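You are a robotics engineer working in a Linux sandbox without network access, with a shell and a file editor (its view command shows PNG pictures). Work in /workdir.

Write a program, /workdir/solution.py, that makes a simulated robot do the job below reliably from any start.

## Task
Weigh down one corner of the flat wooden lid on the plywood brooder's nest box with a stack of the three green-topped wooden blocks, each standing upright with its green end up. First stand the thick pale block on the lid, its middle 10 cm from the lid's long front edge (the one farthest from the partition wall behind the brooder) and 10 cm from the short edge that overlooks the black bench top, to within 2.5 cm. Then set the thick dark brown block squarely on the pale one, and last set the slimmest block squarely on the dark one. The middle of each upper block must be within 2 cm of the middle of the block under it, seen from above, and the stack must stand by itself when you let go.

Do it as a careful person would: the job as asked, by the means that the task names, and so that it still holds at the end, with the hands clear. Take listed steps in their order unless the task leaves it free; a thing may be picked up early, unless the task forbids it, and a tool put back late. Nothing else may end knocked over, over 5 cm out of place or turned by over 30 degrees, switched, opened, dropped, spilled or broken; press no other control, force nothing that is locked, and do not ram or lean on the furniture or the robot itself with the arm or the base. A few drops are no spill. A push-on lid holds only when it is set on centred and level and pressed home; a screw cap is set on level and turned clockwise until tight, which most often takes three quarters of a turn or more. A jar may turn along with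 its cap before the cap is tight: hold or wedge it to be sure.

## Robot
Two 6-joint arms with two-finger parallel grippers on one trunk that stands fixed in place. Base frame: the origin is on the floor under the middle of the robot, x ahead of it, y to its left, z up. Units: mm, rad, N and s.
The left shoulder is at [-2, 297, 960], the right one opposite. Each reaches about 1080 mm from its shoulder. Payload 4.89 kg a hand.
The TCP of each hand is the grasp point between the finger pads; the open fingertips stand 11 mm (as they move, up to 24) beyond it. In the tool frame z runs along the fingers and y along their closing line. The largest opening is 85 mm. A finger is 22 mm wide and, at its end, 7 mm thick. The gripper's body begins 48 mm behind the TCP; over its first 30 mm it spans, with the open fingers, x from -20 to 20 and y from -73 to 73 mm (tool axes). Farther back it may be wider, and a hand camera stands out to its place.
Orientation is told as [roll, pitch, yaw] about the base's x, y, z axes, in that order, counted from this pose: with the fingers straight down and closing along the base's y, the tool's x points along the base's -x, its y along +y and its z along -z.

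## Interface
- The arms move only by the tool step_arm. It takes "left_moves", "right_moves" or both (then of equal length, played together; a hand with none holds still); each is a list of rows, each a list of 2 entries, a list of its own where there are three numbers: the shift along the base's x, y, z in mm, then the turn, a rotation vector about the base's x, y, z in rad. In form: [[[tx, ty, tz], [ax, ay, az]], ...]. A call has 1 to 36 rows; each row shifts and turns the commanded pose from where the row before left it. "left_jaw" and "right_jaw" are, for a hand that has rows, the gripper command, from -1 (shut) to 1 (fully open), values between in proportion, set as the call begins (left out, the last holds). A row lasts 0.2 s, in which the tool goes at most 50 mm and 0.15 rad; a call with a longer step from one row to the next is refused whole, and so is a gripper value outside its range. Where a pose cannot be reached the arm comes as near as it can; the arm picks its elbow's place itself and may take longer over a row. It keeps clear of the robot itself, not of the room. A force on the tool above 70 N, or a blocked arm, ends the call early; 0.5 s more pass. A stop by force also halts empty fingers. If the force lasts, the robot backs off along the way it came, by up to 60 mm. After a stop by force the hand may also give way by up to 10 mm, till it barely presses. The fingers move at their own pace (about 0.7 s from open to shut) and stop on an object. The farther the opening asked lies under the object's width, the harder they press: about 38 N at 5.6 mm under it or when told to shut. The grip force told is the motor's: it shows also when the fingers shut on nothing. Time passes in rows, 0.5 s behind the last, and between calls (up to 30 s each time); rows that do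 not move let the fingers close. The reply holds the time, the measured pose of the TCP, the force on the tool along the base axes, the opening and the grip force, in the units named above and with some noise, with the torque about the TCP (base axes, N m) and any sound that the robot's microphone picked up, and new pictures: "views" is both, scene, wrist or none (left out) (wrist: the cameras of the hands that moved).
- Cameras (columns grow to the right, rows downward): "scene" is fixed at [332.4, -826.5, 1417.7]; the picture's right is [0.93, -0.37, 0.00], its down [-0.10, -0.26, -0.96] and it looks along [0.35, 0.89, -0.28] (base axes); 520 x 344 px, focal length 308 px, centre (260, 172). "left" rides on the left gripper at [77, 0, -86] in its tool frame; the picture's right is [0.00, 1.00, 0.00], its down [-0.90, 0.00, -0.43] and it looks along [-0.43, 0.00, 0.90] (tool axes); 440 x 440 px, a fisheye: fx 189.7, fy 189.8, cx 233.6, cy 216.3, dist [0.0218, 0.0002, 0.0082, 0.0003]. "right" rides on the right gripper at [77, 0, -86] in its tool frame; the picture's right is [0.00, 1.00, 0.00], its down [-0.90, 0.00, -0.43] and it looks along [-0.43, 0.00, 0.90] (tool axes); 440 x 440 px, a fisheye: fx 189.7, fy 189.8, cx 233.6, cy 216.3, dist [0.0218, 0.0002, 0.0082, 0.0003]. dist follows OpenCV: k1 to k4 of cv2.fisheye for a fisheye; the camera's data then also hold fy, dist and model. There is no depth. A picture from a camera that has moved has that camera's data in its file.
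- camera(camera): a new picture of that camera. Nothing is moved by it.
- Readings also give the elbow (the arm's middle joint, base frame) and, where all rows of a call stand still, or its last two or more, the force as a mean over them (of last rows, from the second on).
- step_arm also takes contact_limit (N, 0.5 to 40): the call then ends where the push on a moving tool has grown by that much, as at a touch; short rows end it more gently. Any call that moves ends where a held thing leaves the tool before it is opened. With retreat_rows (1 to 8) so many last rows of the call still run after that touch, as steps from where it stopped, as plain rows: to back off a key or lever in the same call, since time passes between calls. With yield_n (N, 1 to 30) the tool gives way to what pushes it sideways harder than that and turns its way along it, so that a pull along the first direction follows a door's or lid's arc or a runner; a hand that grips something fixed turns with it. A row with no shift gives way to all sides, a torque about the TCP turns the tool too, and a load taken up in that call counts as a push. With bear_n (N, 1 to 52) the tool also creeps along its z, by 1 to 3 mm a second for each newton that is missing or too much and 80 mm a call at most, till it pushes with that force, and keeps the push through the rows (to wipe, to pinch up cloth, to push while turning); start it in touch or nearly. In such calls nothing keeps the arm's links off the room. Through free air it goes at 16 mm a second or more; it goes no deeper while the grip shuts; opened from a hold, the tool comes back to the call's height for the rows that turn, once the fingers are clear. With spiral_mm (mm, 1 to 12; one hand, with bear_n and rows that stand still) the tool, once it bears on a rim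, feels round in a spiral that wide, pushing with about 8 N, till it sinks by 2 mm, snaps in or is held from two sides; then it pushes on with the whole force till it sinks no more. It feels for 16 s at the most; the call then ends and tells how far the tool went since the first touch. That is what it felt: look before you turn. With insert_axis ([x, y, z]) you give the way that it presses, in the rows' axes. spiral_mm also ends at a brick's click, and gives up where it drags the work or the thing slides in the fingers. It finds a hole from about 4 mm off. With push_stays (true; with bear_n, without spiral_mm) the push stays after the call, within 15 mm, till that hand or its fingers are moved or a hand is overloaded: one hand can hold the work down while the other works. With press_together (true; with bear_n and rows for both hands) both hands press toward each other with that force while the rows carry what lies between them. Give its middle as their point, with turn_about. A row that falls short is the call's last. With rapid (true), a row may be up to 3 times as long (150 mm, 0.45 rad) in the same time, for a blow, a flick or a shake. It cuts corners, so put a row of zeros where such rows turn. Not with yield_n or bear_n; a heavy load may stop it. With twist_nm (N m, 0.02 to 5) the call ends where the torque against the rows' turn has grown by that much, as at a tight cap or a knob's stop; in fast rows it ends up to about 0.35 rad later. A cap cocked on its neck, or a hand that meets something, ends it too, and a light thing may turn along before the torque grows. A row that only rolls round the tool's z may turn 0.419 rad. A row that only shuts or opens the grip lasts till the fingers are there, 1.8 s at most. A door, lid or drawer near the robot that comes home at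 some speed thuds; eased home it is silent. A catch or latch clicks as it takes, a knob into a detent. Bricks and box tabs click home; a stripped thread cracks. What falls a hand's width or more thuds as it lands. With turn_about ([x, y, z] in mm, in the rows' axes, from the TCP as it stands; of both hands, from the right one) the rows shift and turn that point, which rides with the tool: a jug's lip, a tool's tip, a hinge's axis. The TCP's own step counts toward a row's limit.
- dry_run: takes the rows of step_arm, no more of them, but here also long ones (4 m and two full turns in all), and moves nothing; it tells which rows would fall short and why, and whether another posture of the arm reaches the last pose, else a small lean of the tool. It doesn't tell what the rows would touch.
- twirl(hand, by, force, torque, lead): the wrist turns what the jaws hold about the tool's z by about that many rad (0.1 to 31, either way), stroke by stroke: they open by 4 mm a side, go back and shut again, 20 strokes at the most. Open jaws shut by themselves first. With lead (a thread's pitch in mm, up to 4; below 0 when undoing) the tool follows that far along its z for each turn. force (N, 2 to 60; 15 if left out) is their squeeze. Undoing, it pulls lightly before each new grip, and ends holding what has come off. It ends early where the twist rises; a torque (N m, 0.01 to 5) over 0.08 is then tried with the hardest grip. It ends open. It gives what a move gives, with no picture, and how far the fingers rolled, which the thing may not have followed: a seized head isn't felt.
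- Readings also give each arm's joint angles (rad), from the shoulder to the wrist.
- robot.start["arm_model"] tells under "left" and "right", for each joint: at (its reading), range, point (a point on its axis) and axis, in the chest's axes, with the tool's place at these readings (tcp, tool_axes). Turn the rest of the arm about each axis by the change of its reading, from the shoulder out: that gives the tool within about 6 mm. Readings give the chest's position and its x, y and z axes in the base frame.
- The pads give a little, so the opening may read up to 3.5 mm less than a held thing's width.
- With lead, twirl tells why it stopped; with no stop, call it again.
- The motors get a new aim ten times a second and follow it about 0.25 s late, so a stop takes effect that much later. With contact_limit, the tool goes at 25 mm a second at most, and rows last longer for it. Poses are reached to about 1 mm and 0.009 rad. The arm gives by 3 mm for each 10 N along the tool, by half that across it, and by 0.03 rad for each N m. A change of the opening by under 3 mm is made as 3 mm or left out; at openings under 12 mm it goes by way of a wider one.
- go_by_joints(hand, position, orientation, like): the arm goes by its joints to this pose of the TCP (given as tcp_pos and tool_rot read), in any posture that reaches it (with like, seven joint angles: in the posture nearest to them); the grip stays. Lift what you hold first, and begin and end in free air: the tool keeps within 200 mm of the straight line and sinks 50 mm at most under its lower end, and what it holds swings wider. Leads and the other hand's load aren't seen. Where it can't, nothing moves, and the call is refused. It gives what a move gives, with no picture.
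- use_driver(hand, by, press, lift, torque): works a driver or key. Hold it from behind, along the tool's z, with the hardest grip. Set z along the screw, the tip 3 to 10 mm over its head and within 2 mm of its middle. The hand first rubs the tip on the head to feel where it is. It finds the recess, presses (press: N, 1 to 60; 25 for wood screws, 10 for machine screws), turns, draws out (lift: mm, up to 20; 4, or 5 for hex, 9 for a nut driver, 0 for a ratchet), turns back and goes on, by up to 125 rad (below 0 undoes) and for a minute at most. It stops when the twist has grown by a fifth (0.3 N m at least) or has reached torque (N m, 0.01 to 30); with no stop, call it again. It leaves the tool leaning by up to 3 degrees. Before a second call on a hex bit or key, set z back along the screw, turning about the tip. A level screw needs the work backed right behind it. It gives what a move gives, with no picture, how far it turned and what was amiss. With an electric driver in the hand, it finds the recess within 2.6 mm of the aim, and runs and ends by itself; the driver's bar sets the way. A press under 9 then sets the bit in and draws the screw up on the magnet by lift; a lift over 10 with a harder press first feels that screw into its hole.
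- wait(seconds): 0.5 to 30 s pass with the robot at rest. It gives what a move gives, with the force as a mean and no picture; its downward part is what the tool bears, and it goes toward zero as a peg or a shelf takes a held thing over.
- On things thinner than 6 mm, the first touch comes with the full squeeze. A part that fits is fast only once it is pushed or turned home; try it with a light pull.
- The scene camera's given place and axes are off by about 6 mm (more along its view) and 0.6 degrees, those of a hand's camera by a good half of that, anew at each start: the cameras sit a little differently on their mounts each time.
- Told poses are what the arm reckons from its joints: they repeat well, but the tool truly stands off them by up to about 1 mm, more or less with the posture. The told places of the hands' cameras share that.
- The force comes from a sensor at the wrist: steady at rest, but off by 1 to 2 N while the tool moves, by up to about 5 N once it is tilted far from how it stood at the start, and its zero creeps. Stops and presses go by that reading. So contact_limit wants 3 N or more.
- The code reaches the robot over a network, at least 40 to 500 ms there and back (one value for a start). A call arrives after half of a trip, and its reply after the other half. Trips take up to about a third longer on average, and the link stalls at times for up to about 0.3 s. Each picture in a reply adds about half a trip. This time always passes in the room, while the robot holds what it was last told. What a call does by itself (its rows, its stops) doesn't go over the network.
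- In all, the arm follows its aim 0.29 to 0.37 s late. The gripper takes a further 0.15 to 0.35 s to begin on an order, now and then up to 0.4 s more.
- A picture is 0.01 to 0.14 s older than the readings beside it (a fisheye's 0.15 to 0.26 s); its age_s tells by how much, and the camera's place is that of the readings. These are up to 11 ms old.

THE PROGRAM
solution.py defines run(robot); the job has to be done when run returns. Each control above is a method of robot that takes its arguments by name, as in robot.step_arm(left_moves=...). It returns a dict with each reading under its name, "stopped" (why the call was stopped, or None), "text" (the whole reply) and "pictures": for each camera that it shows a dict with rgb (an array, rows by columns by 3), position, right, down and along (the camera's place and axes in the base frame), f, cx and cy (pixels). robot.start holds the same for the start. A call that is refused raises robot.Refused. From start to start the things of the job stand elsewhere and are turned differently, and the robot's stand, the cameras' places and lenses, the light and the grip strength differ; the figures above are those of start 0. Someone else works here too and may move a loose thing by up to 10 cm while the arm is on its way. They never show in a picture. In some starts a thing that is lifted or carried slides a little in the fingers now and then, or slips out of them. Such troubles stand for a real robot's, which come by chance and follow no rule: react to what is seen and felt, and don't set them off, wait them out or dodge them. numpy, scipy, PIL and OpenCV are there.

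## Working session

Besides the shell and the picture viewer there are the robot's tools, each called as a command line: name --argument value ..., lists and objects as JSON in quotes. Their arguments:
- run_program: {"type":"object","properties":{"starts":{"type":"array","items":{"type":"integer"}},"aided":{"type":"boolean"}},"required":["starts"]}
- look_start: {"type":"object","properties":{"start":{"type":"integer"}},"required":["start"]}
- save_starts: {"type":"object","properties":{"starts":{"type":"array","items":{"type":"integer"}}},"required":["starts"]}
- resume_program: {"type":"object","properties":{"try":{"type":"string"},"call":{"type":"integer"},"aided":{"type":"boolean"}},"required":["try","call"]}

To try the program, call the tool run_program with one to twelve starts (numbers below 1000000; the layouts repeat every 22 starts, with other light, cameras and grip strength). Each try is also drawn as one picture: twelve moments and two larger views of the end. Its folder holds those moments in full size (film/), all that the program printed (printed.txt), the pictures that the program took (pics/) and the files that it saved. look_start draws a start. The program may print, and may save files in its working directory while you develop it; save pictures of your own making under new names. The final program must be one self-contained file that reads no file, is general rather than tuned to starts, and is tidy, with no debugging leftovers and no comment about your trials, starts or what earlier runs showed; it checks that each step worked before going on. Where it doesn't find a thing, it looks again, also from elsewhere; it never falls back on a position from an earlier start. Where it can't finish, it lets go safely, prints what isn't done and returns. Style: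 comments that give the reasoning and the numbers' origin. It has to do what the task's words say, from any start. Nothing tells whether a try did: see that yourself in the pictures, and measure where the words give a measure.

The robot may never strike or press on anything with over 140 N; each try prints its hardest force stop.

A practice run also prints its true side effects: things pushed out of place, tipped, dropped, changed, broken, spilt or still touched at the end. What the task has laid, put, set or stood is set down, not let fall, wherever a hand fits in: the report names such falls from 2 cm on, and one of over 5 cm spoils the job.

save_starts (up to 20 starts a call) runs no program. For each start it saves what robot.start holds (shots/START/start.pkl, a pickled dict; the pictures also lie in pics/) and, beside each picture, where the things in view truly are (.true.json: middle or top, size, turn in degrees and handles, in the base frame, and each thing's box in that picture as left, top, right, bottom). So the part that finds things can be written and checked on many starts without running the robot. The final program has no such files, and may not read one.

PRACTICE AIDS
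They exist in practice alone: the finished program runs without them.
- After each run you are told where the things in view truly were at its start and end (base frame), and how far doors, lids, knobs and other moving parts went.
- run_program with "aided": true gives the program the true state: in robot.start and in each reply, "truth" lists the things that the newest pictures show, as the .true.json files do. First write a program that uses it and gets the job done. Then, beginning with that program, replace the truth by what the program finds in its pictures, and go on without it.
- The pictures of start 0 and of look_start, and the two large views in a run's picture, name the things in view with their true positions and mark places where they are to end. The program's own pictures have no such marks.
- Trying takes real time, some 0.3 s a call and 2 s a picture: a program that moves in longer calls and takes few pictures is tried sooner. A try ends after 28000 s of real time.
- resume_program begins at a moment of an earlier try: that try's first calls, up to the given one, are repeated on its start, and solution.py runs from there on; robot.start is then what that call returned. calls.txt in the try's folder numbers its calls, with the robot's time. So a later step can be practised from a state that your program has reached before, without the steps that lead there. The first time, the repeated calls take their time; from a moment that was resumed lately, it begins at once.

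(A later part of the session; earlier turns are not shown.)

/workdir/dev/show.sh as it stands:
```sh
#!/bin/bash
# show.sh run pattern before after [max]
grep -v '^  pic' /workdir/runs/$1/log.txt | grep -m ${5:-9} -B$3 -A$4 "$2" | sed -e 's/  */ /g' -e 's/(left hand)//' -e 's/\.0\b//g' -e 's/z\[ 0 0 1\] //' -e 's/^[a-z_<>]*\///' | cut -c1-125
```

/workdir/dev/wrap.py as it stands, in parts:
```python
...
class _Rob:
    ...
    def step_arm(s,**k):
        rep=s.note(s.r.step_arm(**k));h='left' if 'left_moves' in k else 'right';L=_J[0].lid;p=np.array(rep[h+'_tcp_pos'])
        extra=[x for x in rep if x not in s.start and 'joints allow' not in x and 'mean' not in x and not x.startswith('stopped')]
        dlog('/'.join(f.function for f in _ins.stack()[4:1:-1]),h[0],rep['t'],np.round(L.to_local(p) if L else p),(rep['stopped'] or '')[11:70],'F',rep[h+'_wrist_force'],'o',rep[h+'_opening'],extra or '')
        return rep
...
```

run_program --starts '[40,41,42,43,44,45,46,47,48,49,50,51]'

```text
start 40: the program ran to its end; ended at 406 s after 188 calls; force stops 0; side effects: none; picture: runs/011_start40/film.png
truly, at the start (base frame, mm): ash turning blank middle [736.0, 59.0, 937.0], turned -133.0 degrees; nest box lid middle [1007.0, 329.0, 1211.0], turned -133.0 degrees; walnut turning blank middle [651.0, -33.0, 939.0], turned -133.0 degrees; beech turning blank middle [570.0, -121.0, 936.0], turned -133.0 degrees
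truly, at the end (base frame, mm): ash turning blank middle [843.0, 295.0, 1256.0], turned -122.0 degrees; nest box lid middle [1007.0, 329.0, 1211.0], turned -133.0 degrees; walnut turning blank middle [844.0, 295.0, 1362.0], turned -122.0 degrees; beech turning blank middle [847.0, 294.0, 1467.0], turned -123.0 degrees; brooder door bolt middle [742.0, -233.0, 1121.0], slid to 0.0 (shut 0.0, open 22.0); brooder door middle [818.0, -179.0, 1242.0], slid to 199.4 (shut 0.0, open 250.0)
truly, parts that move: brooder door slides from 0 (shut) to 250 (open) mm: 199.4 at the start, 199.4 to 199.4 on the way, 199.4 at the end; brooder door bolt slides from 0 (shut) to 22 (open) mm: 0 at the start, 0 to 0 on the way, 0 at the end; vice jaw slides from 0 (shut) to 100 (open) mm: 96 at the start, 96 to 96 on the way, 96 at the end; vice handle turns from 0 (shut) to 4500 (open) degrees: 4320 at the start, 4320 to 4320 on the way, 4320 at the end
Looking again: the block has slid too far in the fingers.
Looking again: the left hand fell short.
Done: the pale, the dark and the slim block stand stacked on the lid's corner.

start 41: the program ran to its end; ended at 200 s after 87 calls; force stops 0; side effects: none; picture: runs/011_start41/film.png
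truly, at the start (base frame, mm): ash turning blank middle [733.0, -53.0, 934.0], turned -139.0 degrees; nest box lid middle [1035.0, 184.0, 1208.0], turned -139.0 degrees; walnut turning blank middle [639.0, -134.0, 936.0], turned -139.0 degrees; beech turning blank middle [547.0, -212.0, 933.0], turned -139.0 degrees
truly, at the end (base frame, mm): ash turning blank middle [867.0, 166.0, 1253.0], turned -120.0 degrees; nest box lid middle [1035.0, 184.0, 1208.0], turned -139.0 degrees; walnut turning blank middle [868.0, 164.0, 1359.0], turned -120.0 degrees; beech turning blank middle [869.0, 161.0, 1464.0], turned -121.0 degrees; brooder door bolt middle [706.0, -343.0, 1118.0], slid to 0.0 (shut 0.0, open 22.0); brooder door middle [788.0, -298.0, 1239.0], slid to 199.4 (shut 0.0, open 250.0)
truly, parts that move: brooder door slides from 0 (shut) to 250 (open) mm: 199.4 at the start, 199.4 to 199.4 on the way, 199.4 at the end; brooder door bolt slides from 0 (shut) to 22 (open) mm: 0 at the start, 0 to 0 on the way, 0 at the end; vice jaw slides from 0 (shut) to 100 (open) mm: 96 at the start, 96 to 96 on the way, 96 at the end; vice handle turns from 0 (shut) to 4500 (open) degrees: 4320 at the start, 4320 to 4320 on the way, 4320 at the end
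Done: the pale, the dark and the slim block stand stacked on the lid's corner.

start 42: the program ran to its end; ended at 159 s after 86 calls; force stops 0; side effects: none; picture: runs/011_start42/film.png
truly, at the start (base frame, mm): ash turning blank middle [693.0, -87.0, 927.0], turned -140.0 degrees; nest box lid middle [998.0, 145.0, 1202.0], turned -140.0 degrees; walnut turning blank middle [597.0, -167.0, 930.0], turned -140.0 degrees; beech turning blank middle [505.0, -244.0, 926.0], turned -140.0 degrees
truly, at the end (base frame, mm): ash turning blank middle [829.0, 132.0, 1247.0], turned -130.0 degrees; nest box lid middle [998.0, 145.0, 1202.0], turned -140.0 degrees; walnut turning blank middle [831.0, 131.0, 1352.0], turned -131.0 degrees; beech turning blank middle [833.0, 128.0, 1457.0], turned -132.0 degrees; brooder door bolt middle [662.0, -377.0, 1112.0], slid to 0.0 (shut 0.0, open 22.0); brooder door middle [744.0, -333.0, 1233.0], slid to 199.4 (shut 0.0, open 250.0)
truly, parts that move: brooder door slides from 0 (shut) to 250 (open) mm: 199.4 at the start, 199.4 to 199.4 on the way, 199.4 at the end; brooder door bolt slides from 0 (shut) to 22 (open) mm: 0 at the start, 0 to 0 on the way, 0 at the end; vice jaw slides from 0 (shut) to 100 (open) mm: 96 at the start, 96 to 96 on the way, 96 at the end; vice handle turns from 0 (shut) to 4500 (open) degrees: 4320 at the start, 4320 to 4320 on the way, 4320 at the end
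Done: the pale, the dark and the slim block stand stacked on the lid's corner.

start 43: the program ran to its end; ended at 556 s after 216 calls; force stops 0; side effects: walnut turning blank tipped; picture: runs/011_start43/film.png
truly, at the start (base frame, mm): ash turning blank middle [701.0, -15.0, 922.0], turned -135.0 degrees; nest box lid middle [983.0, 244.0, 1196.0], turned -135.0 degrees; walnut turning blank middle [612.0, -103.0, 924.0], turned -135.0 degrees; beech turning blank middle [527.0, -188.0, 921.0], turned -135.0 degrees
truly, at the end (base frame, mm): ash turning blank middle [818.0, 216.0, 1242.0], turned -135.0 degrees; nest box lid middle [983.0, 244.0, 1196.0], turned -135.0 degrees; walnut turning blank middle [960.0, 336.0, 1225.0], turned -24.0 degrees; beech turning blank middle [522.0, -182.0, 921.0], turned -135.0 degrees; brooder door bolt middle [695.0, -306.0, 1106.0], slid to 0.0 (shut 0.0, open 22.0); brooder door middle [773.0, -256.0, 1227.0], slid to 199.4 (shut 0.0, open 250.0)
truly, parts that move: brooder door slides from 0 (shut) to 250 (open) mm: 199.4 at the start, 199.4 to 199.4 on the way, 199.4 at the end; brooder door bolt slides from 0 (shut) to 22 (open) mm: 0 at the start, 0 to 0 on the way, 0 at the end; vice jaw slides from 0 (shut) to 100 (open) mm: 96 at the start, 96 to 96 on the way, 96 at the end; vice handle turns from 0 (shut) to 4500 (open) degrees: 4320 at the start, 4320 to 4320 on the way, 4320 at the end
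Looking again: the block has slid too far in the fingers.
Looking again: the left hand fell short.
Looking again: no grip reaches the next block.
Looking again: no grip reaches the next block.
Looking again: no grip reaches the next block.
Looking again: no grip reaches the next block.
Looking again: no grip reaches the next block.
Looking again: no grip reaches the next block.
Looking again: no grip reaches the next block.
Not done (no grip reaches the next block). Still to be stacked: dark, slim.

start 44: the program ran to its end; ended at 228 s after 126 calls; force stops 0; side effects: none; picture: runs/011_start44/film.png
truly, at the start (base frame, mm): ash turning blank middle [675.0, -117.0, 927.0], turned -141.0 degrees; nest box lid middle [984.0, 109.0, 1201.0], turned -141.0 degrees; walnut turning blank middle [578.0, -195.0, 929.0], turned -141.0 degrees; beech turning blank middle [484.0, -270.0, 925.0], turned -141.0 degrees
truly, at the end (base frame, mm): ash turning blank middle [814.0, 100.0, 1246.0], turned -132.0 degrees; nest box lid middle [984.0, 109.0, 1201.0], turned -141.0 degrees; walnut turning blank middle [818.0, 98.0, 1352.0], turned -132.0 degrees; beech turning blank middle [819.0, 96.0, 1456.0], turned -134.0 degrees; brooder door bolt middle [638.0, -406.0, 1111.0], slid to 0.0 (shut 0.0, open 22.0); brooder door middle [721.0, -364.0, 1232.0], slid to 199.4 (shut 0.0, open 250.0)
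truly, parts that move: brooder door slides from 0 (shut) to 250 (open) mm: 199.4 at the start, 199.4 to 199.4 on the way, 199.4 at the end; brooder door bolt slides from 0 (shut) to 22 (open) mm: 0 at the start, 0 to 0 on the way, 0 at the end; vice jaw slides from 0 (shut) to 100 (open) mm: 96 at the start, 96 to 96 on the way, 96 at the end; vice handle turns from 0 (shut) to 4500 (open) degrees: 4320 at the start, 4320 to 4320 on the way, 4320 at the end
Looking again: the dark block seems to have been moved.
Looking again: the block has slid too far in the fingers.
Done: the pale, the dark and the slim block stand stacked on the lid's corner.

start 45: the program ran to its end; ended at 163 s after 87 calls; force stops 0; side effects: none; picture: runs/011_start45/film.png
truly, at the start (base frame, mm): ash turning blank middle [685.0, 154.0, 939.0], turned -128.0 degrees; nest box lid middle [935.0, 444.0, 1213.0], turned -128.0 degrees; walnut turning blank middle [608.0, 56.0, 941.0], turned -128.0 degrees; beech turning blank middle [533.0, -38.0, 937.0], turned -128.0 degrees
truly, at the end (base frame, mm): ash turning blank middle [776.0, 397.0, 1258.0], turned -128.0 degrees; nest box lid middle [935.0, 444.0, 1213.0], turned -128.0 degrees; walnut turning blank middle [778.0, 396.0, 1364.0], turned -129.0 degrees; beech turning blank middle [780.0, 394.0, 1468.0], turned -129.0 degrees; brooder door bolt middle [714.0, -136.0, 1123.0], slid to 0.0 (shut 0.0, open 22.0); brooder door middle [786.0, -77.0, 1244.0], slid to 199.4 (shut 0.0, open 250.0)
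truly, parts that move: brooder door slides from 0 (shut) to 250 (open) mm: 199.4 at the start, 199.4 to 199.4 on the way, 199.4 at the end; brooder door bolt slides from 0 (shut) to 22 (open) mm: 0 at the start, 0 to 0 on the way, 0 at the end; vice jaw slides from 0 (shut) to 100 (open) mm: 96 at the start, 96 to 96 on the way, 96 at the end; vice handle turns from 0 (shut) to 4500 (open) degrees: 4320 at the start, 4320 to 4320 on the way, 4320 at the end
Done: the pale, the dark and the slim block stand stacked on the lid's corner.

start 46: the program ran to its end; ended at 157 s after 86 calls; force stops 0; side effects: none; picture: runs/011_start46/film.png
truly, at the start (base frame, mm): ash turning blank middle [745.0, 71.0, 932.0], turned -134.0 degrees; nest box lid middle [1022.0, 336.0, 1206.0], turned -134.0 degrees; walnut turning blank middle [659.0, -19.0, 934.0], turned -134.0 degrees; beech turning blank middle [576.0, -105.0, 931.0], turned -134.0 degrees
truly, at the end (base frame, mm): ash turning blank middle [858.0, 305.0, 1251.0], turned -124.0 degrees; nest box lid middle [1022.0, 336.0, 1206.0], turned -134.0 degrees; walnut turning blank middle [860.0, 302.0, 1357.0], turned -124.0 degrees; beech turning blank middle [862.0, 300.0, 1462.0], turned -125.0 degrees; brooder door bolt middle [746.0, -220.0, 1116.0], slid to 0.0 (shut 0.0, open 22.0); brooder door middle [823.0, -168.0, 1237.0], slid to 199.4 (shut 0.0, open 250.0)
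truly, parts that move: brooder door slides from 0 (shut) to 250 (open) mm: 199.4 at the start, 199.4 to 199.4 on the way, 199.4 at the end; brooder door bolt slides from 0 (shut) to 22 (open) mm: 0 at the start, 0 to 0 on the way, 0 at the end; vice jaw slides from 0 (shut) to 100 (open) mm: 96 at the start, 96 to 96 on the way, 96 at the end; vice handle turns from 0 (shut) to 4500 (open) degrees: 4320 at the start, 4320 to 4320 on the way, 4320 at the end
Done: the pale, the dark and the slim block stand stacked on the lid's corner.

start 47: the program ran to its end; ended at 153 s after 87 calls; force stops 0; side effects: none; picture: runs/011_start47/film.png
truly, at the start (base frame, mm): ash turning blank middle [697.0, -44.0, 924.0], turned -136.0 degrees; nest box lid middle [984.0, 210.0, 1198.0], turned -136.0 degrees; walnut turning blank middle [607.0, -131.0, 926.0], turned -136.0 degrees; beech turning blank middle [521.0, -214.0, 923.0], turned -136.0 degrees
truly, at the end (base frame, mm): ash turning blank middle [816.0, 184.0, 1244.0], turned -136.0 degrees; nest box lid middle [984.0, 210.0, 1198.0], turned -136.0 degrees; walnut turning blank middle [817.0, 183.0, 1349.0], turned -137.0 degrees; beech turning blank middle [820.0, 179.0, 1454.0], turned -136.0 degrees; brooder door bolt middle [686.0, -335.0, 1108.0], slid to 0.0 (shut 0.0, open 22.0); brooder door middle [766.0, -286.0, 1230.0], slid to 199.4 (shut 0.0, open 250.0)
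truly, parts that move: brooder door slides from 0 (shut) to 250 (open) mm: 199.4 at the start, 199.4 to 199.4 on the way, 199.4 at the end; brooder door bolt slides from 0 (shut) to 22 (open) mm: 0 at the start, 0 to 0 on the way, 0 at the end; vice jaw slides from 0 (shut) to 100 (open) mm: 96 at the start, 96 to 96 on the way, 96 at the end; vice handle turns from 0 (shut) to 4500 (open) degrees: 4320 at the start, 4320 to 4320 on the way, 4320 at the end
Done: the pale, the dark and the slim block stand stacked on the lid's corner.

start 48: the program ran to its end; ended at 584 s after 293 calls; force stops 0; side effects: none; picture: runs/011_start48/film.png
truly, at the start (base frame, mm): ash turning blank middle [705.0, -70.0, 941.0], turned -134.0 degrees; nest box lid middle [982.0, 194.0, 1216.0], turned -134.0 degrees; walnut turning blank middle [618.0, -161.0, 944.0], turned -134.0 degrees; beech turning blank middle [535.0, -247.0, 940.0], turned -134.0 degrees
truly, at the end (base frame, mm): ash turning blank middle [813.0, 166.0, 1261.0], turned 46.0 degrees; nest box lid middle [984.0, 194.0, 1216.0], turned -134.0 degrees; walnut turning blank middle [815.0, 165.0, 1366.0], turned -134.0 degrees; beech turning blank middle [818.0, 162.0, 1471.0], turned -135.0 degrees; brooder door bolt middle [707.0, -361.0, 1126.0], slid to 0.0 (shut 0.0, open 22.0); brooder door middle [784.0, -309.0, 1247.0], slid to 199.4 (shut 0.0, open 250.0)
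truly, parts that move: brooder door slides from 0 (shut) to 250 (open) mm: 199.4 at the start, 199.4 to 199.4 on the way, 199.4 at the end; brooder door bolt slides from 0 (shut) to 22 (open) mm: 0 at the start, 0 to 0 on the way, 0 at the end; vice jaw slides from 0 (shut) to 100 (open) mm: 96 at the start, 96 to 96 on the way, 96 at the end; vice handle turns from 0 (shut) to 4500 (open) degrees: 4320 at the start, 4320 to 4320 on the way, 4320 at the end
Looking again: stopped in row 5 (left hand): the arm was blocked; the commanded pose is now the measured one.
Looking again: the block has slid too far in the fingers.
Looking again: stopped in row 7 (left hand): the held thing left the tool; the commanded pose is now the measured one.
Looking again: stopped in row 7 (left hand): the held thing left the tool; the commanded pose is now the measured one.
Looking again: stopped in row 5 (left hand): the arm was blocked (forearm on something outside); the commanded pose is now the measured one.
Looking again: stopped in row 11 (left hand): the arm was blocked; the commanded pose is now the measured one.
Looking again: the block has slid too far in the fingers.
Done: the pale, the dark and the slim block stand stacked on the lid's corner.

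start 49: the program ran to its end; ended at 154 s after 86 calls; force stops 0; side effects: none; picture: runs/011_start49/film.png
truly, at the start (base frame, mm): ash turning blank middle [713.0, -124.0, 930.0], turned -141.0 degrees; nest box lid middle [1020.0, 105.0, 1204.0], turned -141.0 degrees; walnut turning blank middle [616.0, -203.0, 932.0], turned -141.0 degrees; beech turning blank middle [523.0, -279.0, 928.0], turned -141.0 degrees
truly, at the end (base frame, mm): ash turning blank middle [853.0, 93.0, 1249.0], turned -120.0 degrees; nest box lid middle [1020.0, 105.0, 1204.0], turned -141.0 degrees; walnut turning blank middle [853.0, 91.0, 1355.0], turned -121.0 degrees; beech turning blank middle [856.0, 88.0, 1459.0], turned -121.0 degrees; brooder door bolt middle [678.0, -413.0, 1114.0], slid to 0.0 (shut 0.0, open 22.0); brooder door middle [761.0, -371.0, 1235.0], slid to 199.4 (shut 0.0, open 250.0)
truly, parts that move: brooder door slides from 0 (shut) to 250 (open) mm: 199.4 at the start, 199.4 to 199.4 on the way, 199.4 at the end; brooder door bolt slides from 0 (shut) to 22 (open) mm: 0 at the start, 0 to 0 on the way, 0 at the end; vice jaw slides from 0 (shut) to 100 (open) mm: 96 at the start, 96 to 96 on the way, 96 at the end; vice handle turns from 0 (shut) to 4500 (open) degrees: 4320 at the start, 4320 to 4320 on the way, 4320 at the end
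Done: the pale, the dark and the slim block stand stacked on the lid's corner.

start 50: the program ran to its end; ended at 153 s after 86 calls; force stops 0; side effects: none; picture: runs/011_start50/film.png
truly, at the start (base frame, mm): ash turning blank middle [672.0, -36.0, 922.0], turned -135.0 degrees; nest box lid middle [954.0, 222.0, 1196.0], turned -135.0 degrees; walnut turning blank middle [583.0, -124.0, 924.0], turned -135.0 degrees; beech turning blank middle [498.0, -209.0, 921.0], turned -135.0 degrees
truly, at the end (base frame, mm): ash turning blank middle [789.0, 194.0, 1241.0], turned -135.0 degrees; nest box lid middle [954.0, 222.0, 1196.0], turned -135.0 degrees; walnut turning blank middle [789.0, 193.0, 1347.0], turned -136.0 degrees; beech turning blank middle [790.0, 190.0, 1452.0], turned -136.0 degrees; brooder door bolt middle [666.0, -327.0, 1106.0], slid to 0.0 (shut 0.0, open 22.0); brooder door middle [744.0, -277.0, 1227.0], slid to 199.4 (shut 0.0, open 250.0)
truly, parts that move: brooder door slides from 0 (shut) to 250 (open) mm: 199.4 at the start, 199.4 to 199.4 on the way, 199.4 at the end; brooder door bolt slides from 0 (shut) to 22 (open) mm: 0 at the start, 0 to 0 on the way, 0 at the end; vice jaw slides from 0 (shut) to 100 (open) mm: 96 at the start, 96 to 96 on the way, 96 at the end; vice handle turns from 0 (shut) to 4500 (open) degrees: 4320 at the start, 4320 to 4320 on the way, 4320 at the end
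Done: the pale, the dark and the slim block stand stacked on the lid's corner.

start 51: the program ran to its end; ended at 1432 s after 595 calls; force stops 0; side effects: walnut turning blank tipped; picture: runs/011_start51/film.png
truly, at the start (base frame, mm): ash turning blank middle [736.0, 38.0, 934.0], turned -129.0 degrees; nest box lid middle [990.0, 325.0, 1208.0], turned -129.0 degrees; walnut turning blank middle [657.0, -59.0, 936.0], turned -129.0 degrees; beech turning blank middle [581.0, -152.0, 933.0], turned -129.0 degrees
truly, at the end (base frame, mm): ash turning blank middle [828.0, 279.0, 1254.0], turned -130.0 degrees; nest box lid middle [990.0, 325.0, 1208.0], turned -129.0 degrees; walnut turning blank middle [695.0, -12.0, 917.0], turned 45.0 degrees; beech turning blank middle [581.0, -152.0, 933.0], turned -129.0 degrees; brooder door bolt middle [760.0, -252.0, 1118.0], slid to 0.0 (shut 0.0, open 22.0); vice jaw middle [609.0, 190.0, 823.0], slid to 96.0 (shut 0.0, open 100.0); brooder door middle [833.0, -194.0, 1239.0], slid to 199.4 (shut 0.0, open 250.0); vice handle middle [591.0, 205.0, 749.0], turned to 4320.0 degrees (shut 0.0, open 4500.0)
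truly, parts that move: brooder door slides from 0 (shut) to 250 (open) mm: 199.4 at the start, 199.4 to 199.4 on the way, 199.4 at the end; brooder door bolt slides from 0 (shut) to 22 (open) mm: 0 at the start, 0 to 0 on the way, 0 at the end; vice jaw slides from 0 (shut) to 100 (open) mm: 96 at the start, 96 to 96 on the way, 96 at the end; vice handle turns from 0 (shut) to 4500 (open) degrees: 4320 at the start, 4320 to 4320 on the way, 4320 at the end
Looking again: the block has slid too far in the fingers.
Looking again: stopped in row 8 (left hand): the held thing left the tool; the commanded pose is now the measured one.
Looking again: stopped in row 7 (left hand): the held thing left the tool; the commanded pose is now the measured one.
Looking again: there is nothing under the dark block.
Not done (the blocks don't stay where they are set). Still to be stacked: dark, slim.
```

```bash
cd /workdir && dev/show.sh 011_start48 '>>>>' 9 3
```

```text
 still True 0.86 [ 1.2 1.5 1.9] pale [ 146.2 185.4 -268.7] z[ 0 0 1]
take/feel l 37 [ 145 159 -266] F [-3, -1.6, -2.3] o 85.2 
take/set_jaws l 39.3 [ 146 159 -265] F [-2.6, -1.4, -2.2] o 71.6 
carry/move l 41.6 [ 145 159 -206] F [-3, -1.5, -6.5] o 71.6 
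 find_held 0.1 q0.88 pale [ 144.7 183.6 -209.3] z[ 0 -0 1]
carry/move l 44.3 [ 145 229 -205] F [-2.7, -1.2, -6.2] o 71.6 ['the left forearm leant on something, up to 34 N', 'hardest pr
 find_held 0.1 q0.99 pale [ 144.8 253.9 -209.6] z[ 0 -0 1]
carry/move l 46.2 [ 146 229 -199] row 4 : the arm was blocked (forearm on somethin F [-2.8, -1.6, -6.2] o 71.6 ['the left for
carry/move l 47.9 [ 146 229 -175] row 5 : the arm was blocked; the commanded pose F [-2.5, -0.9, -5.9] o 71.6 ['the left fore
>>>> Looking again: stopped in row 5 : the arm was blocked; the commanded pose is now the measured one.
let_go/set_jaws l 48.9 [ 146 229 -175] F [-2.9, -1.2, -6] o 71.6 ['the left forearm leant on something, up to 6 N', 'hardest 
let_go/feel l 53.8 [ 147 229 -265] row 21 : the force on the tool changed by as muc F [-2.5, -2.1, -4] o 71.6 ['the left fore
let_go/set_jaws l 55.2 [ 147 229 -265] F [-3.3, -1.6, -2.4] o 85.2 ['hardest press of base, trunk or arm so far', 'stops so f
--
carry/move l 98 [ 146 229 -146] F [-2.4, -1.6, -6.1] o 71.6 ['the left forearm leant on something, up to 8 N', 'hardest press
 find_held 0.2 q0.88 pale [ 146.2 252.4 -193.7] z[ 0 0 1]
carry/move l 100.2 [ 145 230 -160] F [-2.4, -1.3, -6.1] o 71.6 ['the left forearm leant on something, up to 53 N', 'hardest p
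 find_held 0.2 q0.88 pale [ 145.1 252.9 -207.8] z[ 0 0 1]
put/feel l 102 [ 146 230 -164] row 3 : the arm was blocked; the commanded pose F [-2.7, -1.4, -5.8] o 71.6 ['the left forearm
put/feel l 106 [ 153 221 -182] row 13 : the arm was blocked; the commanded pose F [-2.1, -1.4, -6.2] o 71.6 ['the left forear
put/feel l 113 [ 147 231 -221] row 32 : the force on the tool changed by as muc F [-2.7, -1.4, -4.4] o 71.6 ['hardest press o
put/set_jaws l 114.5 [ 147 231 -221] F [-2.6, -1.2, -2.2] o 85.2 ['hardest press of base, trunk or arm so far', 'stops so far
put/move l 116.3 [ 147 183 -194] F [-2.4, -1.2, -2.6] o 85.2 ['hardest press of base, trunk or arm so far', 'stops so far']
>>>> Looking again: the block has slid too far in the fingers.
let_go/feel l 119.4 [ 147 136 -166] F [-2.6, -1.8, -2.8] o 85.2 ['hardest press of base, trunk or arm so far', 'stops so far'
let_go/feel l 122.9 [ 147 136 -106] F [-2.3, -1.4, -3.2] o 85.2 ['hardest press of base, trunk or arm so far', 'stops so far'
travel/move l 125.1 [270 111 -87] F [-2, -1, -2.3] o 85.2 ['hardest press of base, trunk or arm so far', 'stops so far']
--
travel/move l 137.9 [ 146 182 -178] F [-2.1, -1.4, -2.3] o 85.2 ['hardest press of base, trunk or arm so far', 'stops so far'
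 still True 0.89 [-0.1 0.1 0.9] pale [ 145.8 254.1 -269.1] z[ 0 0 1]
take/feel l 141.8 [ 146 181 -239] F [-2.6, -1, -2.2] o 85.2 ['hardest press of base, trunk or arm so far', 'stops so far']
 still True 0.83 [ 0.7 1.6 1.2] pale [ 146.6 255.5 -268.9] z[ 0 0 1]
take/feel l 145.6 [ 145 229 -265] F [-2.8, -1.2, -2.6] o 85.2 ['hardest press of base, trunk or arm so far', 'stops so far']
take/set_jaws l 147.7 [ 145 229 -265] F [-3.2, -0.7, -2.3] o 71.6 ['hardest press of base, trunk or arm so far', 'stops so fa
carry/move l 150 [ 145 229 -206] F [-2.6, -1.3, -6.1] o 71.6 ['hardest press of base, trunk or arm so far', 'stops so far']
 find_held 0.1 q0.52 pale [ 145.8 248.7 -271.8] z[ 0 0.3 1]
carry/move l 152.4 [ 145 229 -147] row 7 : the held thing left the tool; the comman F [-2.7, -1.7, -3.1] o 45.6 ['hardest pre
>>>> Looking again: stopped in row 7 : the held thing left the tool; the commanded pose is now the measured one.
let_go/set_jaws l 153.4 [ 145 228 -147] F [-2.7, -1.5, -3.2] o 0 ['hardest press of base, trunk or arm so far', 'stops so far
let_go/feel l 156.9 [145 229 -87] F [-2.6, -1.7, -3.2] o 0 ['the left forearm leant on something, up to 13 N', 'hardest press
let_go/set_jaws l 158.9 [145 229 -87] F [-2.6, -1.6, -2.6] o 85.2 ['hardest press of base, trunk or arm so far', 'stops so fa
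--
 locate 0.4 q0.92 pale [ 143.1 159.2 -287.3] z[-0 -1 0]
 plan 0.5 ('left', 'tilt', 60, array([-25, 0, -47]), array([ 150, 180, -268.5]), array([ 0, 0, 1]))
travel/move l 197 [ 143 127 -155] F [-1.3, 0.2, -1] o 85.2 ['hardest press of base, trunk or arm so far', 'stops so far']
 still True 0.81 [ 1.4 -1.1 0.2] pale [ 144.6 158 -287] z[-0 -1 0]
take/feel l 201 [ 143 127 -215] F [-1.6, -0.1, -0.8] o 85.2 ['hardest press of base, trunk or arm so far', 'stops so far']
 still True 0.89 [ 1.3 -1.6 0.6] pale [ 144.4 157.6 -286.7] z[-0 -1 0]
take/feel l 204.9 [ 143 156 -262] F [-1.5, -0.1, -1] o 85.2 ['hardest press of base, trunk or arm so far', 'stops so far']
take/set_jaws l 207.1 [ 143 156 -262] F [-2, -1.3, 0.5] o 71.6 ['hardest press of base, trunk or arm so far', 'stops so far']
carry/move l 209.2 [ 143 155 -203] row 7 : the held thing left the tool; the comman F [-1.8, -0.4, -1.9] o 60.8 ['hardest pre
>>>> Looking again: stopped in row 7 : the held thing left the tool; the commanded pose is now the measured one.
let_go/set_jaws l 210.3 [ 143 156 -203] F [-1.7, -0.3, -1.8] o 0 ['hardest press of base, trunk or arm so far', 'stops so far
let_go/feel l 213.7 [ 143 155 -143] F [-1.5, -0.4, -1.7] o 0 ['hardest press of base, trunk or arm so far', 'stops so far']
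let_go/set_jaws l 215.8 [ 143 156 -143] F [-1, -0.2, -1.6] o 85.2 ['hardest press of base, trunk or arm so far', 'stops so fa
--
carry/move l 299.9 [ 144 230 -180] row 5 : the arm was blocked (forearm on somethin F [-2.5, -1.3, -6] o 71.6 ['the left fore
carry/move l 302.1 [ 144 230 -121] F [-2.4, -1.1, -6.4] o 71.6 ['the left forearm leant on something, up to 25 N', 'hardest p
 find_held 0.2 q0.95 pale [ 144.6 255.1 -123.7] z[ 0 -0 1]
carry/move l 305.3 [ 149 156 -208] F [-2.2, -1.2, -5.8] o 71.6 ['the left forearm leant on something, up to 8 N', 'hardest pr
 find_held 0.3 q0.76 pale [ 149.9 181.2 -209.9] z[ 0 -0 1]
put/feel l 308.5 [ 150 156 -250] F [-2.3, -1.2, -6.2] o 71.6 ['hardest press of base, trunk or arm so far', 'stops so far']
put/feel l 312 [ 149 157 -266] row 14 : the force on the tool changed by as muc F [-2.3, -1, -5.1] o 71.6 ['hardest press of 
put/set_jaws l 313.4 [ 150 155 -266] F [-2.2, -1.4, -2.5] o 85.2 ['hardest press of base, trunk or arm so far', 'stops so far
put/move l 315.3 [ 149 108 -239] F [-2.5, -1.4, -2.5] o 85.2 ['hardest press of base, trunk or arm so far', 'stops so far']
>>>> Looking again: stopped in row 5 : the arm was blocked (forearm on something outside); the commanded pose is now the meas
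let_go/feel l 318.4 [ 149 60 -211] F [-2.2, -1.1, -2.8] o 85.2 ['hardest press of base, trunk or arm so far', 'stops so far']
let_go/feel l 321.8 [ 149 61 -151] F [-2.4, -1.1, -3.1] o 85.2 ['hardest press of base, trunk or arm so far', 'stops so far']
travel/move l 324.1 [271 110 -87] F [-2.3, -0.9, -2.9] o 85.2 ['hardest press of base, trunk or arm so far', 'stops so far']
--
carry/move l 355.6 [145 230 -52] row 11 : the arm was blocked; the commanded pose F [-1.9, -1.1, -6.5] o 71.6 ['the left fore
carry/move l 357.8 [ 145 230 8] F [-2.3, -1.3, -6.6] o 71.6 ['the left forearm leant on something, up to 23 N', 'hardest pres
 find_held 0.1 q0.92 pale [ 144.9 255.1 5.9] z[-0 0 1]
carry/move l 362.1 [ 149 157 -209] F [-2.5, -0.9, -6.1] o 71.6 ['hardest press of base, trunk or arm so far', 'stops so far']
 find_held 0.1 q0.79 pale [ 149.3 182.1 -209.7] z[ 0 -0 1]
put/feel l 365.2 [ 149 155 -251] F [-1.7, -1.4, -5.9] o 71.6 ['hardest press of base, trunk or arm so far', 'stops so far']
put/feel l 368.7 [ 149 154 -267] row 14 : the force on the tool changed by as muc F [-2.1, -1.8, -5.3] o 71.6 ['hardest press
put/set_jaws l 370.4 [ 149 154 -267] F [-2.4, -1.5, -2.6] o 85.2 ['hardest press of base, trunk or arm so far', 'stops so far
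put/move l 372.3 [ 150 107 -240] F [-2.1, -1.7, -3.1] o 85.2 ['hardest press of base, trunk or arm so far', 'stops so far']
>>>> Looking again: stopped in row 11 : the arm was blocked; the commanded pose is now the measured one.
let_go/feel l 375.3 [ 150 60 -212] F [-2, -1.9, -2.9] o 85.2 ['hardest press of base, trunk or arm so far', 'stops so far']
let_go/feel l 378.8 [ 150 60 -152] F [-2.1, -1.5, -2.9] o 85.2 ['hardest press of base, trunk or arm so far', 'stops so far']
travel/move l 381.1 [271 110 -86] F [-2.3, -1, -2.8] o 85.2 ['hardest press of base, trunk or arm so far', 'stops so far']
--
 find_held 0.1 q0.67 pale [ 147.4 176.1 -263.8] z[-0 0.2 1]
carry/move l 409 [ 148 155 -147] F [-2.2, -1.3, -6.5] o 71.6 ['hardest press of base, trunk or arm so far', 'stops so far']
 find_held 0.2 q0.66 pale [ 147.3 173.7 -210.9] z[-0 0.2 1]
carry/move l 411.5 [ 149 154 -150] F [-2.8, -1.6, -6.4] o 71.6 ['hardest press of base, trunk or arm so far', 'stops so far']
 find_held 0.4 q0.71 pale [ 148.1 181.8 -210.1] z[-0 0.1 1]
put/feel l 414.8 [ 148 154 -192] F [-2.3, -1.7, -6.4] o 71.6 ['hardest press of base, trunk or arm so far', 'stops so far']
put/feel l 418.3 [ 148 155 -208] row 14 : the force on the tool changed by as muc F [-2.8, -2.2, -5.5] o 71.6 ['hardest press
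put/set_jaws l 419.8 [ 148 155 -207] F [-2.4, -2, -2.6] o 85.2 ['hardest press of base, trunk or arm so far', 'stops so far']
put/move l 421.7 [ 149 103 -189] F [-2.1, -1.8, -2.7] o 85.2 ['hardest press of base, trunk or arm so far', 'stops so far']
>>>> Looking again: the block has slid too far in the fingers.
let_go/feel l 424.9 [ 150 52 -170] F [-1.9, -2, -3.2] o 85.2 ['hardest press of base, trunk or arm so far', 'stops so far']
let_go/feel l 428.4 [ 150 52 -110] F [-2.5, -1.6, -3.3] o 85.2 ['hardest press of base, trunk or arm so far', 'stops so far']
travel/move l 430.7 [270 110 -87] F [-2.6, -0.4, -2.6] o 85.2 ['hardest press of base, trunk or arm so far', 'stops so far']
--
 locate 0.3 q0.79 dark [-103.4 98.7 155.1] z[ 0 0 1]
put/move l 570.6 [-100 84 326] F [-2.8, -1.9, -4.9] o 53.9 ['hardest press of base, trunk or arm so far', 'stops so far']
 find_held 0.1 q1.00 slim [-100.3 99.7 319.2] z[ 0 -0 1]
put/feel l 573.7 [-100 87 285] F [-2.2, -0.9, -4.9] o 53.9 ['hardest press of base, trunk or arm so far', 'stops so far']
put/feel l 577.4 [-100 87 268] row 14 : the force on the tool changed by as muc F [-1.8, -0.8, -1.9] o 53.9 ['hardest press o
put/set_jaws l 579 [-100 86 268] F [-2.2, -0.9, -2.3] o 85.2 ['hardest press of base, trunk or arm so far', 'stops so far']
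put/move l 580.9 [-101 39 296] F [-2.2, -1.6, -2.9] o 85.2 ['hardest press of base, trunk or arm so far', 'stops so far']
travel/move l 583.4 [-49 -83 420] F [-1.9, -1.1, -3] o 85.2 ['hardest press of base, trunk or arm so far', 'stops so far']
 locate 0.2 q0.78 slim [-98.2 89.6 263.2] z[ 0 0 1]
>>>> Done: the pale, the dark and the slim block stand stacked on the lid's corner.
```

```bash
cd /workdir && dev/show.sh 011_start43 '>>>>' 14 6 2; echo ======; dev/show.sh 011_start40 'fell short' 16 3 2
```

```text
take/feel l 88.4 [ 270 115 -234] F [1.5, 1.7, -1.1] o 85.1 
 still True 0.9 [ 0.8 0.7 1.5] dark [ 270.6 186.3 -266.8] z[ 0 0 1]
take/feel l 92.4 [ 270 162 -261] F [1.1, 1.6, -1.1] o 85.1 
take/set_jaws l 94.7 [ 270 162 -261] F [1, 1.4, -1.3] o 69.6 
carry/move l 97.9 [ 270 162 -201] F [1.2, 1.3, -5.2] o 69.6 
 find_held 0.1 q0.92 dark [ 269.4 183.7 -249] z[-0 0 1]
carry/move l 101.1 [ 270 162 -141] F [1.2, 1.8, -5.2] o 69.6 
 find_held 0.2 q0.89 dark [ 269.6 184.2 -188.9] z[ 0 0 1]
carry/move l 103.7 [ 270 165 -161] F [1.1, 1.8, -4.6] o 69.6 
 find_held 0.3 q0.89 dark [ 269.9 186.8 -208.4] z[ 0 0 1]
put/feel l 107.4 [ 270 165 -204] F [1.4, 1.7, -4.6] o 69.6 
put/feel l 111.3 [ 270 165 -218] row 15 : the force on the tool changed by as muc F [1.4, 1.9, -3.1] o 69.6 
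put/set_jaws l 113.2 [ 271 165 -218] F [1.2, 2.1, -1.4] o 85.1 
put/move l 115.3 [ 271 117 -191] F [1.4, 1.6, -1.5] o 85.1 
>>>> Looking again: the block has slid too far in the fingers.
let_go/feel l 118.7 [ 271 70 -163] F [1, 1.3, -1.9] o 85.1 
let_go/feel l 122.3 [ 271 70 -104] F [1, 1.4, -1.9] o 85.1 
travel/move l 126.6 [-101 29 230] F [1, 1.4, -1.9] o 85.1 
 locate 0.3 q0.90 pale [-100.9 102.8 49.6] z[ 0 0 1]
travel/move l 131.8 [270 111 -87] F [1.6, 1.7, -1.3] o 85.1 
 locate 0.2 q0.82 dark [ 269.4 186.3 -267.8] z[ 0 0 1]
--
carry/move l 220.8 [ 170 239 150] F [1.2, 1.8, -3.5] o 54.1 
 find_held 0.2 q0.26 None
carry/move l 226 [ 28 87 321] F [1.5, 1.6, -3.7] o 54.1 
 find_held 0.1 q0.24 None
 locate 0.2 q0.75 dark [-104.6 103.1 154.9] z[ 0 0 1]
put/move l 230.6 [-101 88 321] F [1.2, 1.5, -3.4] o 54.1 
 find_held 0.1 q0.25 None
put/feel l 234.1 [-101 88 279] F [0.9, 1.6, -3.2] o 54.1 
put/feel l 239.1 [-101 88 250] F [1.3, 1.9, -3.6] o 54.1 
carry/move l 241.6 [-101 88 310] F [1.2, 2.2, -3.8] o 54.1 
 find_held 0.1 q0.25 None
carry/move l 249 [ 390 170 310] F [1.6, 2.1, -3.9] o 54.1 
 find_held 0.1 q0.25 None
carry/move l 256.6 [ 390 171 -202] F [3.3, -0.9, 12.1] o 54.1 
>>>> Looking again: the left hand fell short.
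let_go/set_jaws l 257.9 [ 390 171 -202] F [3, -1.4, 12.2] o 54.1 
let_go/feel l 259.4 [ 390 171 -203] row 3 : the force on the tool changed by as much F [1.5, 2, -3.6] o 54.1 
let_go/set_jaws l 261.2 [ 390 170 -203] F [1.5, 2.1, -1.9] o 85.1 
travel/move l 266.9 [-63 -39 420] F [1.1, 2, -1.9] o 85.1 
 locate 0.3 q0.30 None
travel/move l 270.7 [-63 39 421] F [1.8, 2, -1.8] o 85.1 
======
carry/move l 144.5 [ 171 231 -201] F [-5.8, -3.2, 0.8] o 69.9 
 find_held 0.1 q0.18 None
carry/move l 150.2 [ 170 232 149] F [-5.3, -2.6, -2.5] o 69.6 
 find_held 0.1 q0.47 None
carry/move l 154.5 [ 33 80 220] F [-6, -2.9, -2.7] o 69.6 
 find_held 0.1 q0.43 None
 locate 0.2 q0.84 pale [-103.7 102 49.3] z[ 0 0 1]
put/move l 158.7 [-97 80 220] F [-7.1, -3.4, -2.5] o 69.6 
 find_held 0.1 q0.47 None
put/feel l 162 [-97 80 177] F [-6, -2.4, -2.4] o 69.6 
put/feel l 166.7 [-98 80 149] F [-6.1, -2.4, -2.4] o 69.6 
carry/move l 169 [-98 81 208] F [-6.1, -2.5, -2.7] o 69.6 
 find_held 0.3 q0.45 None
carry/move l 175 [ 272 164 209] F [-5.3, -2.3, -2.3] o 69.6 
 find_held 0.1 q0.44 None
carry/move l 181.3 [ 272 162 -196] F [-4, -3.5, 11.5] o 69.6 
>>>> Looking again: the left hand fell short.
let_go/set_jaws l 182.4 [ 272 162 -196] F [-4.6, -3.2, 12] o 69.6 
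let_go/feel l 183.8 [ 272 162 -196] row 2 : the force on the tool changed by as much F [-5.2, -2.6, 0.7] o 69.6 
let_go/set_jaws l 185.3 [ 272 164 -196] F [-5.1, -2.2, 1.4] o 85.1 
```

```bash
cd /workdir && sed -i "s/and not x.startswith('stopped')\]/and not x.startswith(('stop','hardest'))]/" dev/wrap.py; ls runs/011_start48 | head; head -c 600 runs/011_start48/calls.txt; echo; dev/show.sh 011_start40 'q0.18 None' 14 0 1; echo =====; dev/show.sh 011_start43 'q0.26 None' 14 0 1; grep -n -B3 'q0.18 None' runs/011_start40/log.txt | grep pic;  grep -n -B8 'q0.26 None' runs/011_start43/log.txt | grep pic
```

```text
calls.txt
film
film.png
log.pkl
log.txt
pics
printed.txt
solution.py
1 2.8 s step_arm
2 5.5 s step_arm
3 5.7 s camera
4 6.2 s camera
5 12.0 s step_arm
6 12.3 s camera
7 15.1 s step_arm
8 15.3 s camera
9 18.5 s step_arm
10 18.7 s camera
11 21.4 s step_arm
12 23.1 s step_arm
13 23.3 s camera
14 26.3 s step_arm
15 26.6 s camera
16 29.3 s step_arm
17 29.6 s camera
18 33.2 s step_arm
19 33.4 s camera
20 37.0 s step_arm
21 39.3 s step_arm
22 41.6 s step_arm
23 41.8 s camera
24 44.3 s step_arm
25 44.6 s camera
26 46.2 s step_arm
27 47.9 s step_arm
28 48.9 s step_arm
29 53.8 s step_arm
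30 55.2 s step_arm
31 58.3 s step_arm
32 61.6 s step_arm
33 64.0 s step_arm
34 64.3 
travel/move l 119.9 [-87 27 233] F [-6.3, -2.7, 0.5] o 84.7 
 locate 0.3 q0.95 pale [-100.9 102.1 48.7] z[ 0 0 1]
travel/move l 124.7 [272 111 -87] F [-5.1, -2.3, 1.7] o 84.7 
 locate 0.2 q0.79 dark [ 271.4 185.3 -268.2] z[ 0 0 1]
 plan 0.3 ('left', 'tilt', 60, array([-24, 0, -47]), array([-100.9, 102.1, 154.2]), array([ 0, 0, 1]))
travel/move l 127.8 [ 271 113 -174] F [-5.2, -2.3, 1.3] o 84.7 
 still True 0.75 [ 0 0.7 1.6] dark [ 271.4 186.1 -266.7] z[ 0 0 1]
take/feel l 132 [ 272 114 -233] F [-4.8, -2.5, 1.3] o 84.7 
 still True 0.77 [ 1.4 2 1.5] dark [ 272.7 187.3 -266.7] z[ 0 0 1]
take/feel l 136 [ 272 163 -261] F [-5, -2, 1.1] o 84.7 
take/set_jaws l 138.1 [ 272 162 -261] F [-5.2, -2.6, 4.8] o 69.6 
carry/move l 140.4 [ 272 162 -202] F [-5.2, -2.3, -2.8] o 69.6 
 find_held 0.1 q0.66 dark [ 272.2 185.6 -208] z[-0 0 1]
carry/move l 144.5 [ 171 231 -201] F [-5.8, -3.2, 0.8] o 69.9 
 find_held 0.1 q0.18 None
=====
travel/move l 193.2 [389 111 -90] F [1.3, 2.4, -1.5] o 85.1 
 locate 0.2 q0.86 slim [ 389.6 185.8 -271.1] z[ 0 0 1]
 plan 0.2 ('left', 'tilt', 60, array([-16, 0, -47]), array([-101.2, 103.3, 258.6]), array([ 0, 0, 1]))
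travel/move l 196.4 [ 390 122 -180] F [1.2, 2, -1.2] o 85.1 
 still True 0.76 [ 0.4 0.8 0.4] slim [ 390 186.6 -270.7] z[ 0 0 1]
take/feel l 200.7 [ 390 122 -240] F [1.6, 1.8, -1.3] o 85.1 
 still True 0.8 [ 0.6 2.2 0.9] slim [ 390.2 188 -270.2] z[ 0 0 1]
take/feel l 204.9 [ 391 170 -268] F [1.4, 1.8, -1.2] o 85.1 
take/set_jaws l 207.7 [ 390 170 -268] F [0.9, 2, -1.3] o 54.1 
carry/move l 210.2 [ 390 170 -208] F [1.4, 1.6, -4.3] o 54.1 
 find_held 0.1 q0.75 slim [ 390.5 186 -210.4] z[ 0 0 1]
carry/move l 214.8 [ 170 239 -207] F [1.2, 1.8, -3.6] o 54.1 
 find_held 0.1 q0.25 None
carry/move l 220.8 [ 170 239 150] F [1.2, 1.8, -3.5] o 54.1 
 find_held 0.2 q0.26 None
107-  pic 28 check_load
140-  pic 37 check_load
143-  pic 38 check_load
146-  pic 39 check_load
170-  pic 45 inspect
173-  pic 46 inspect
```

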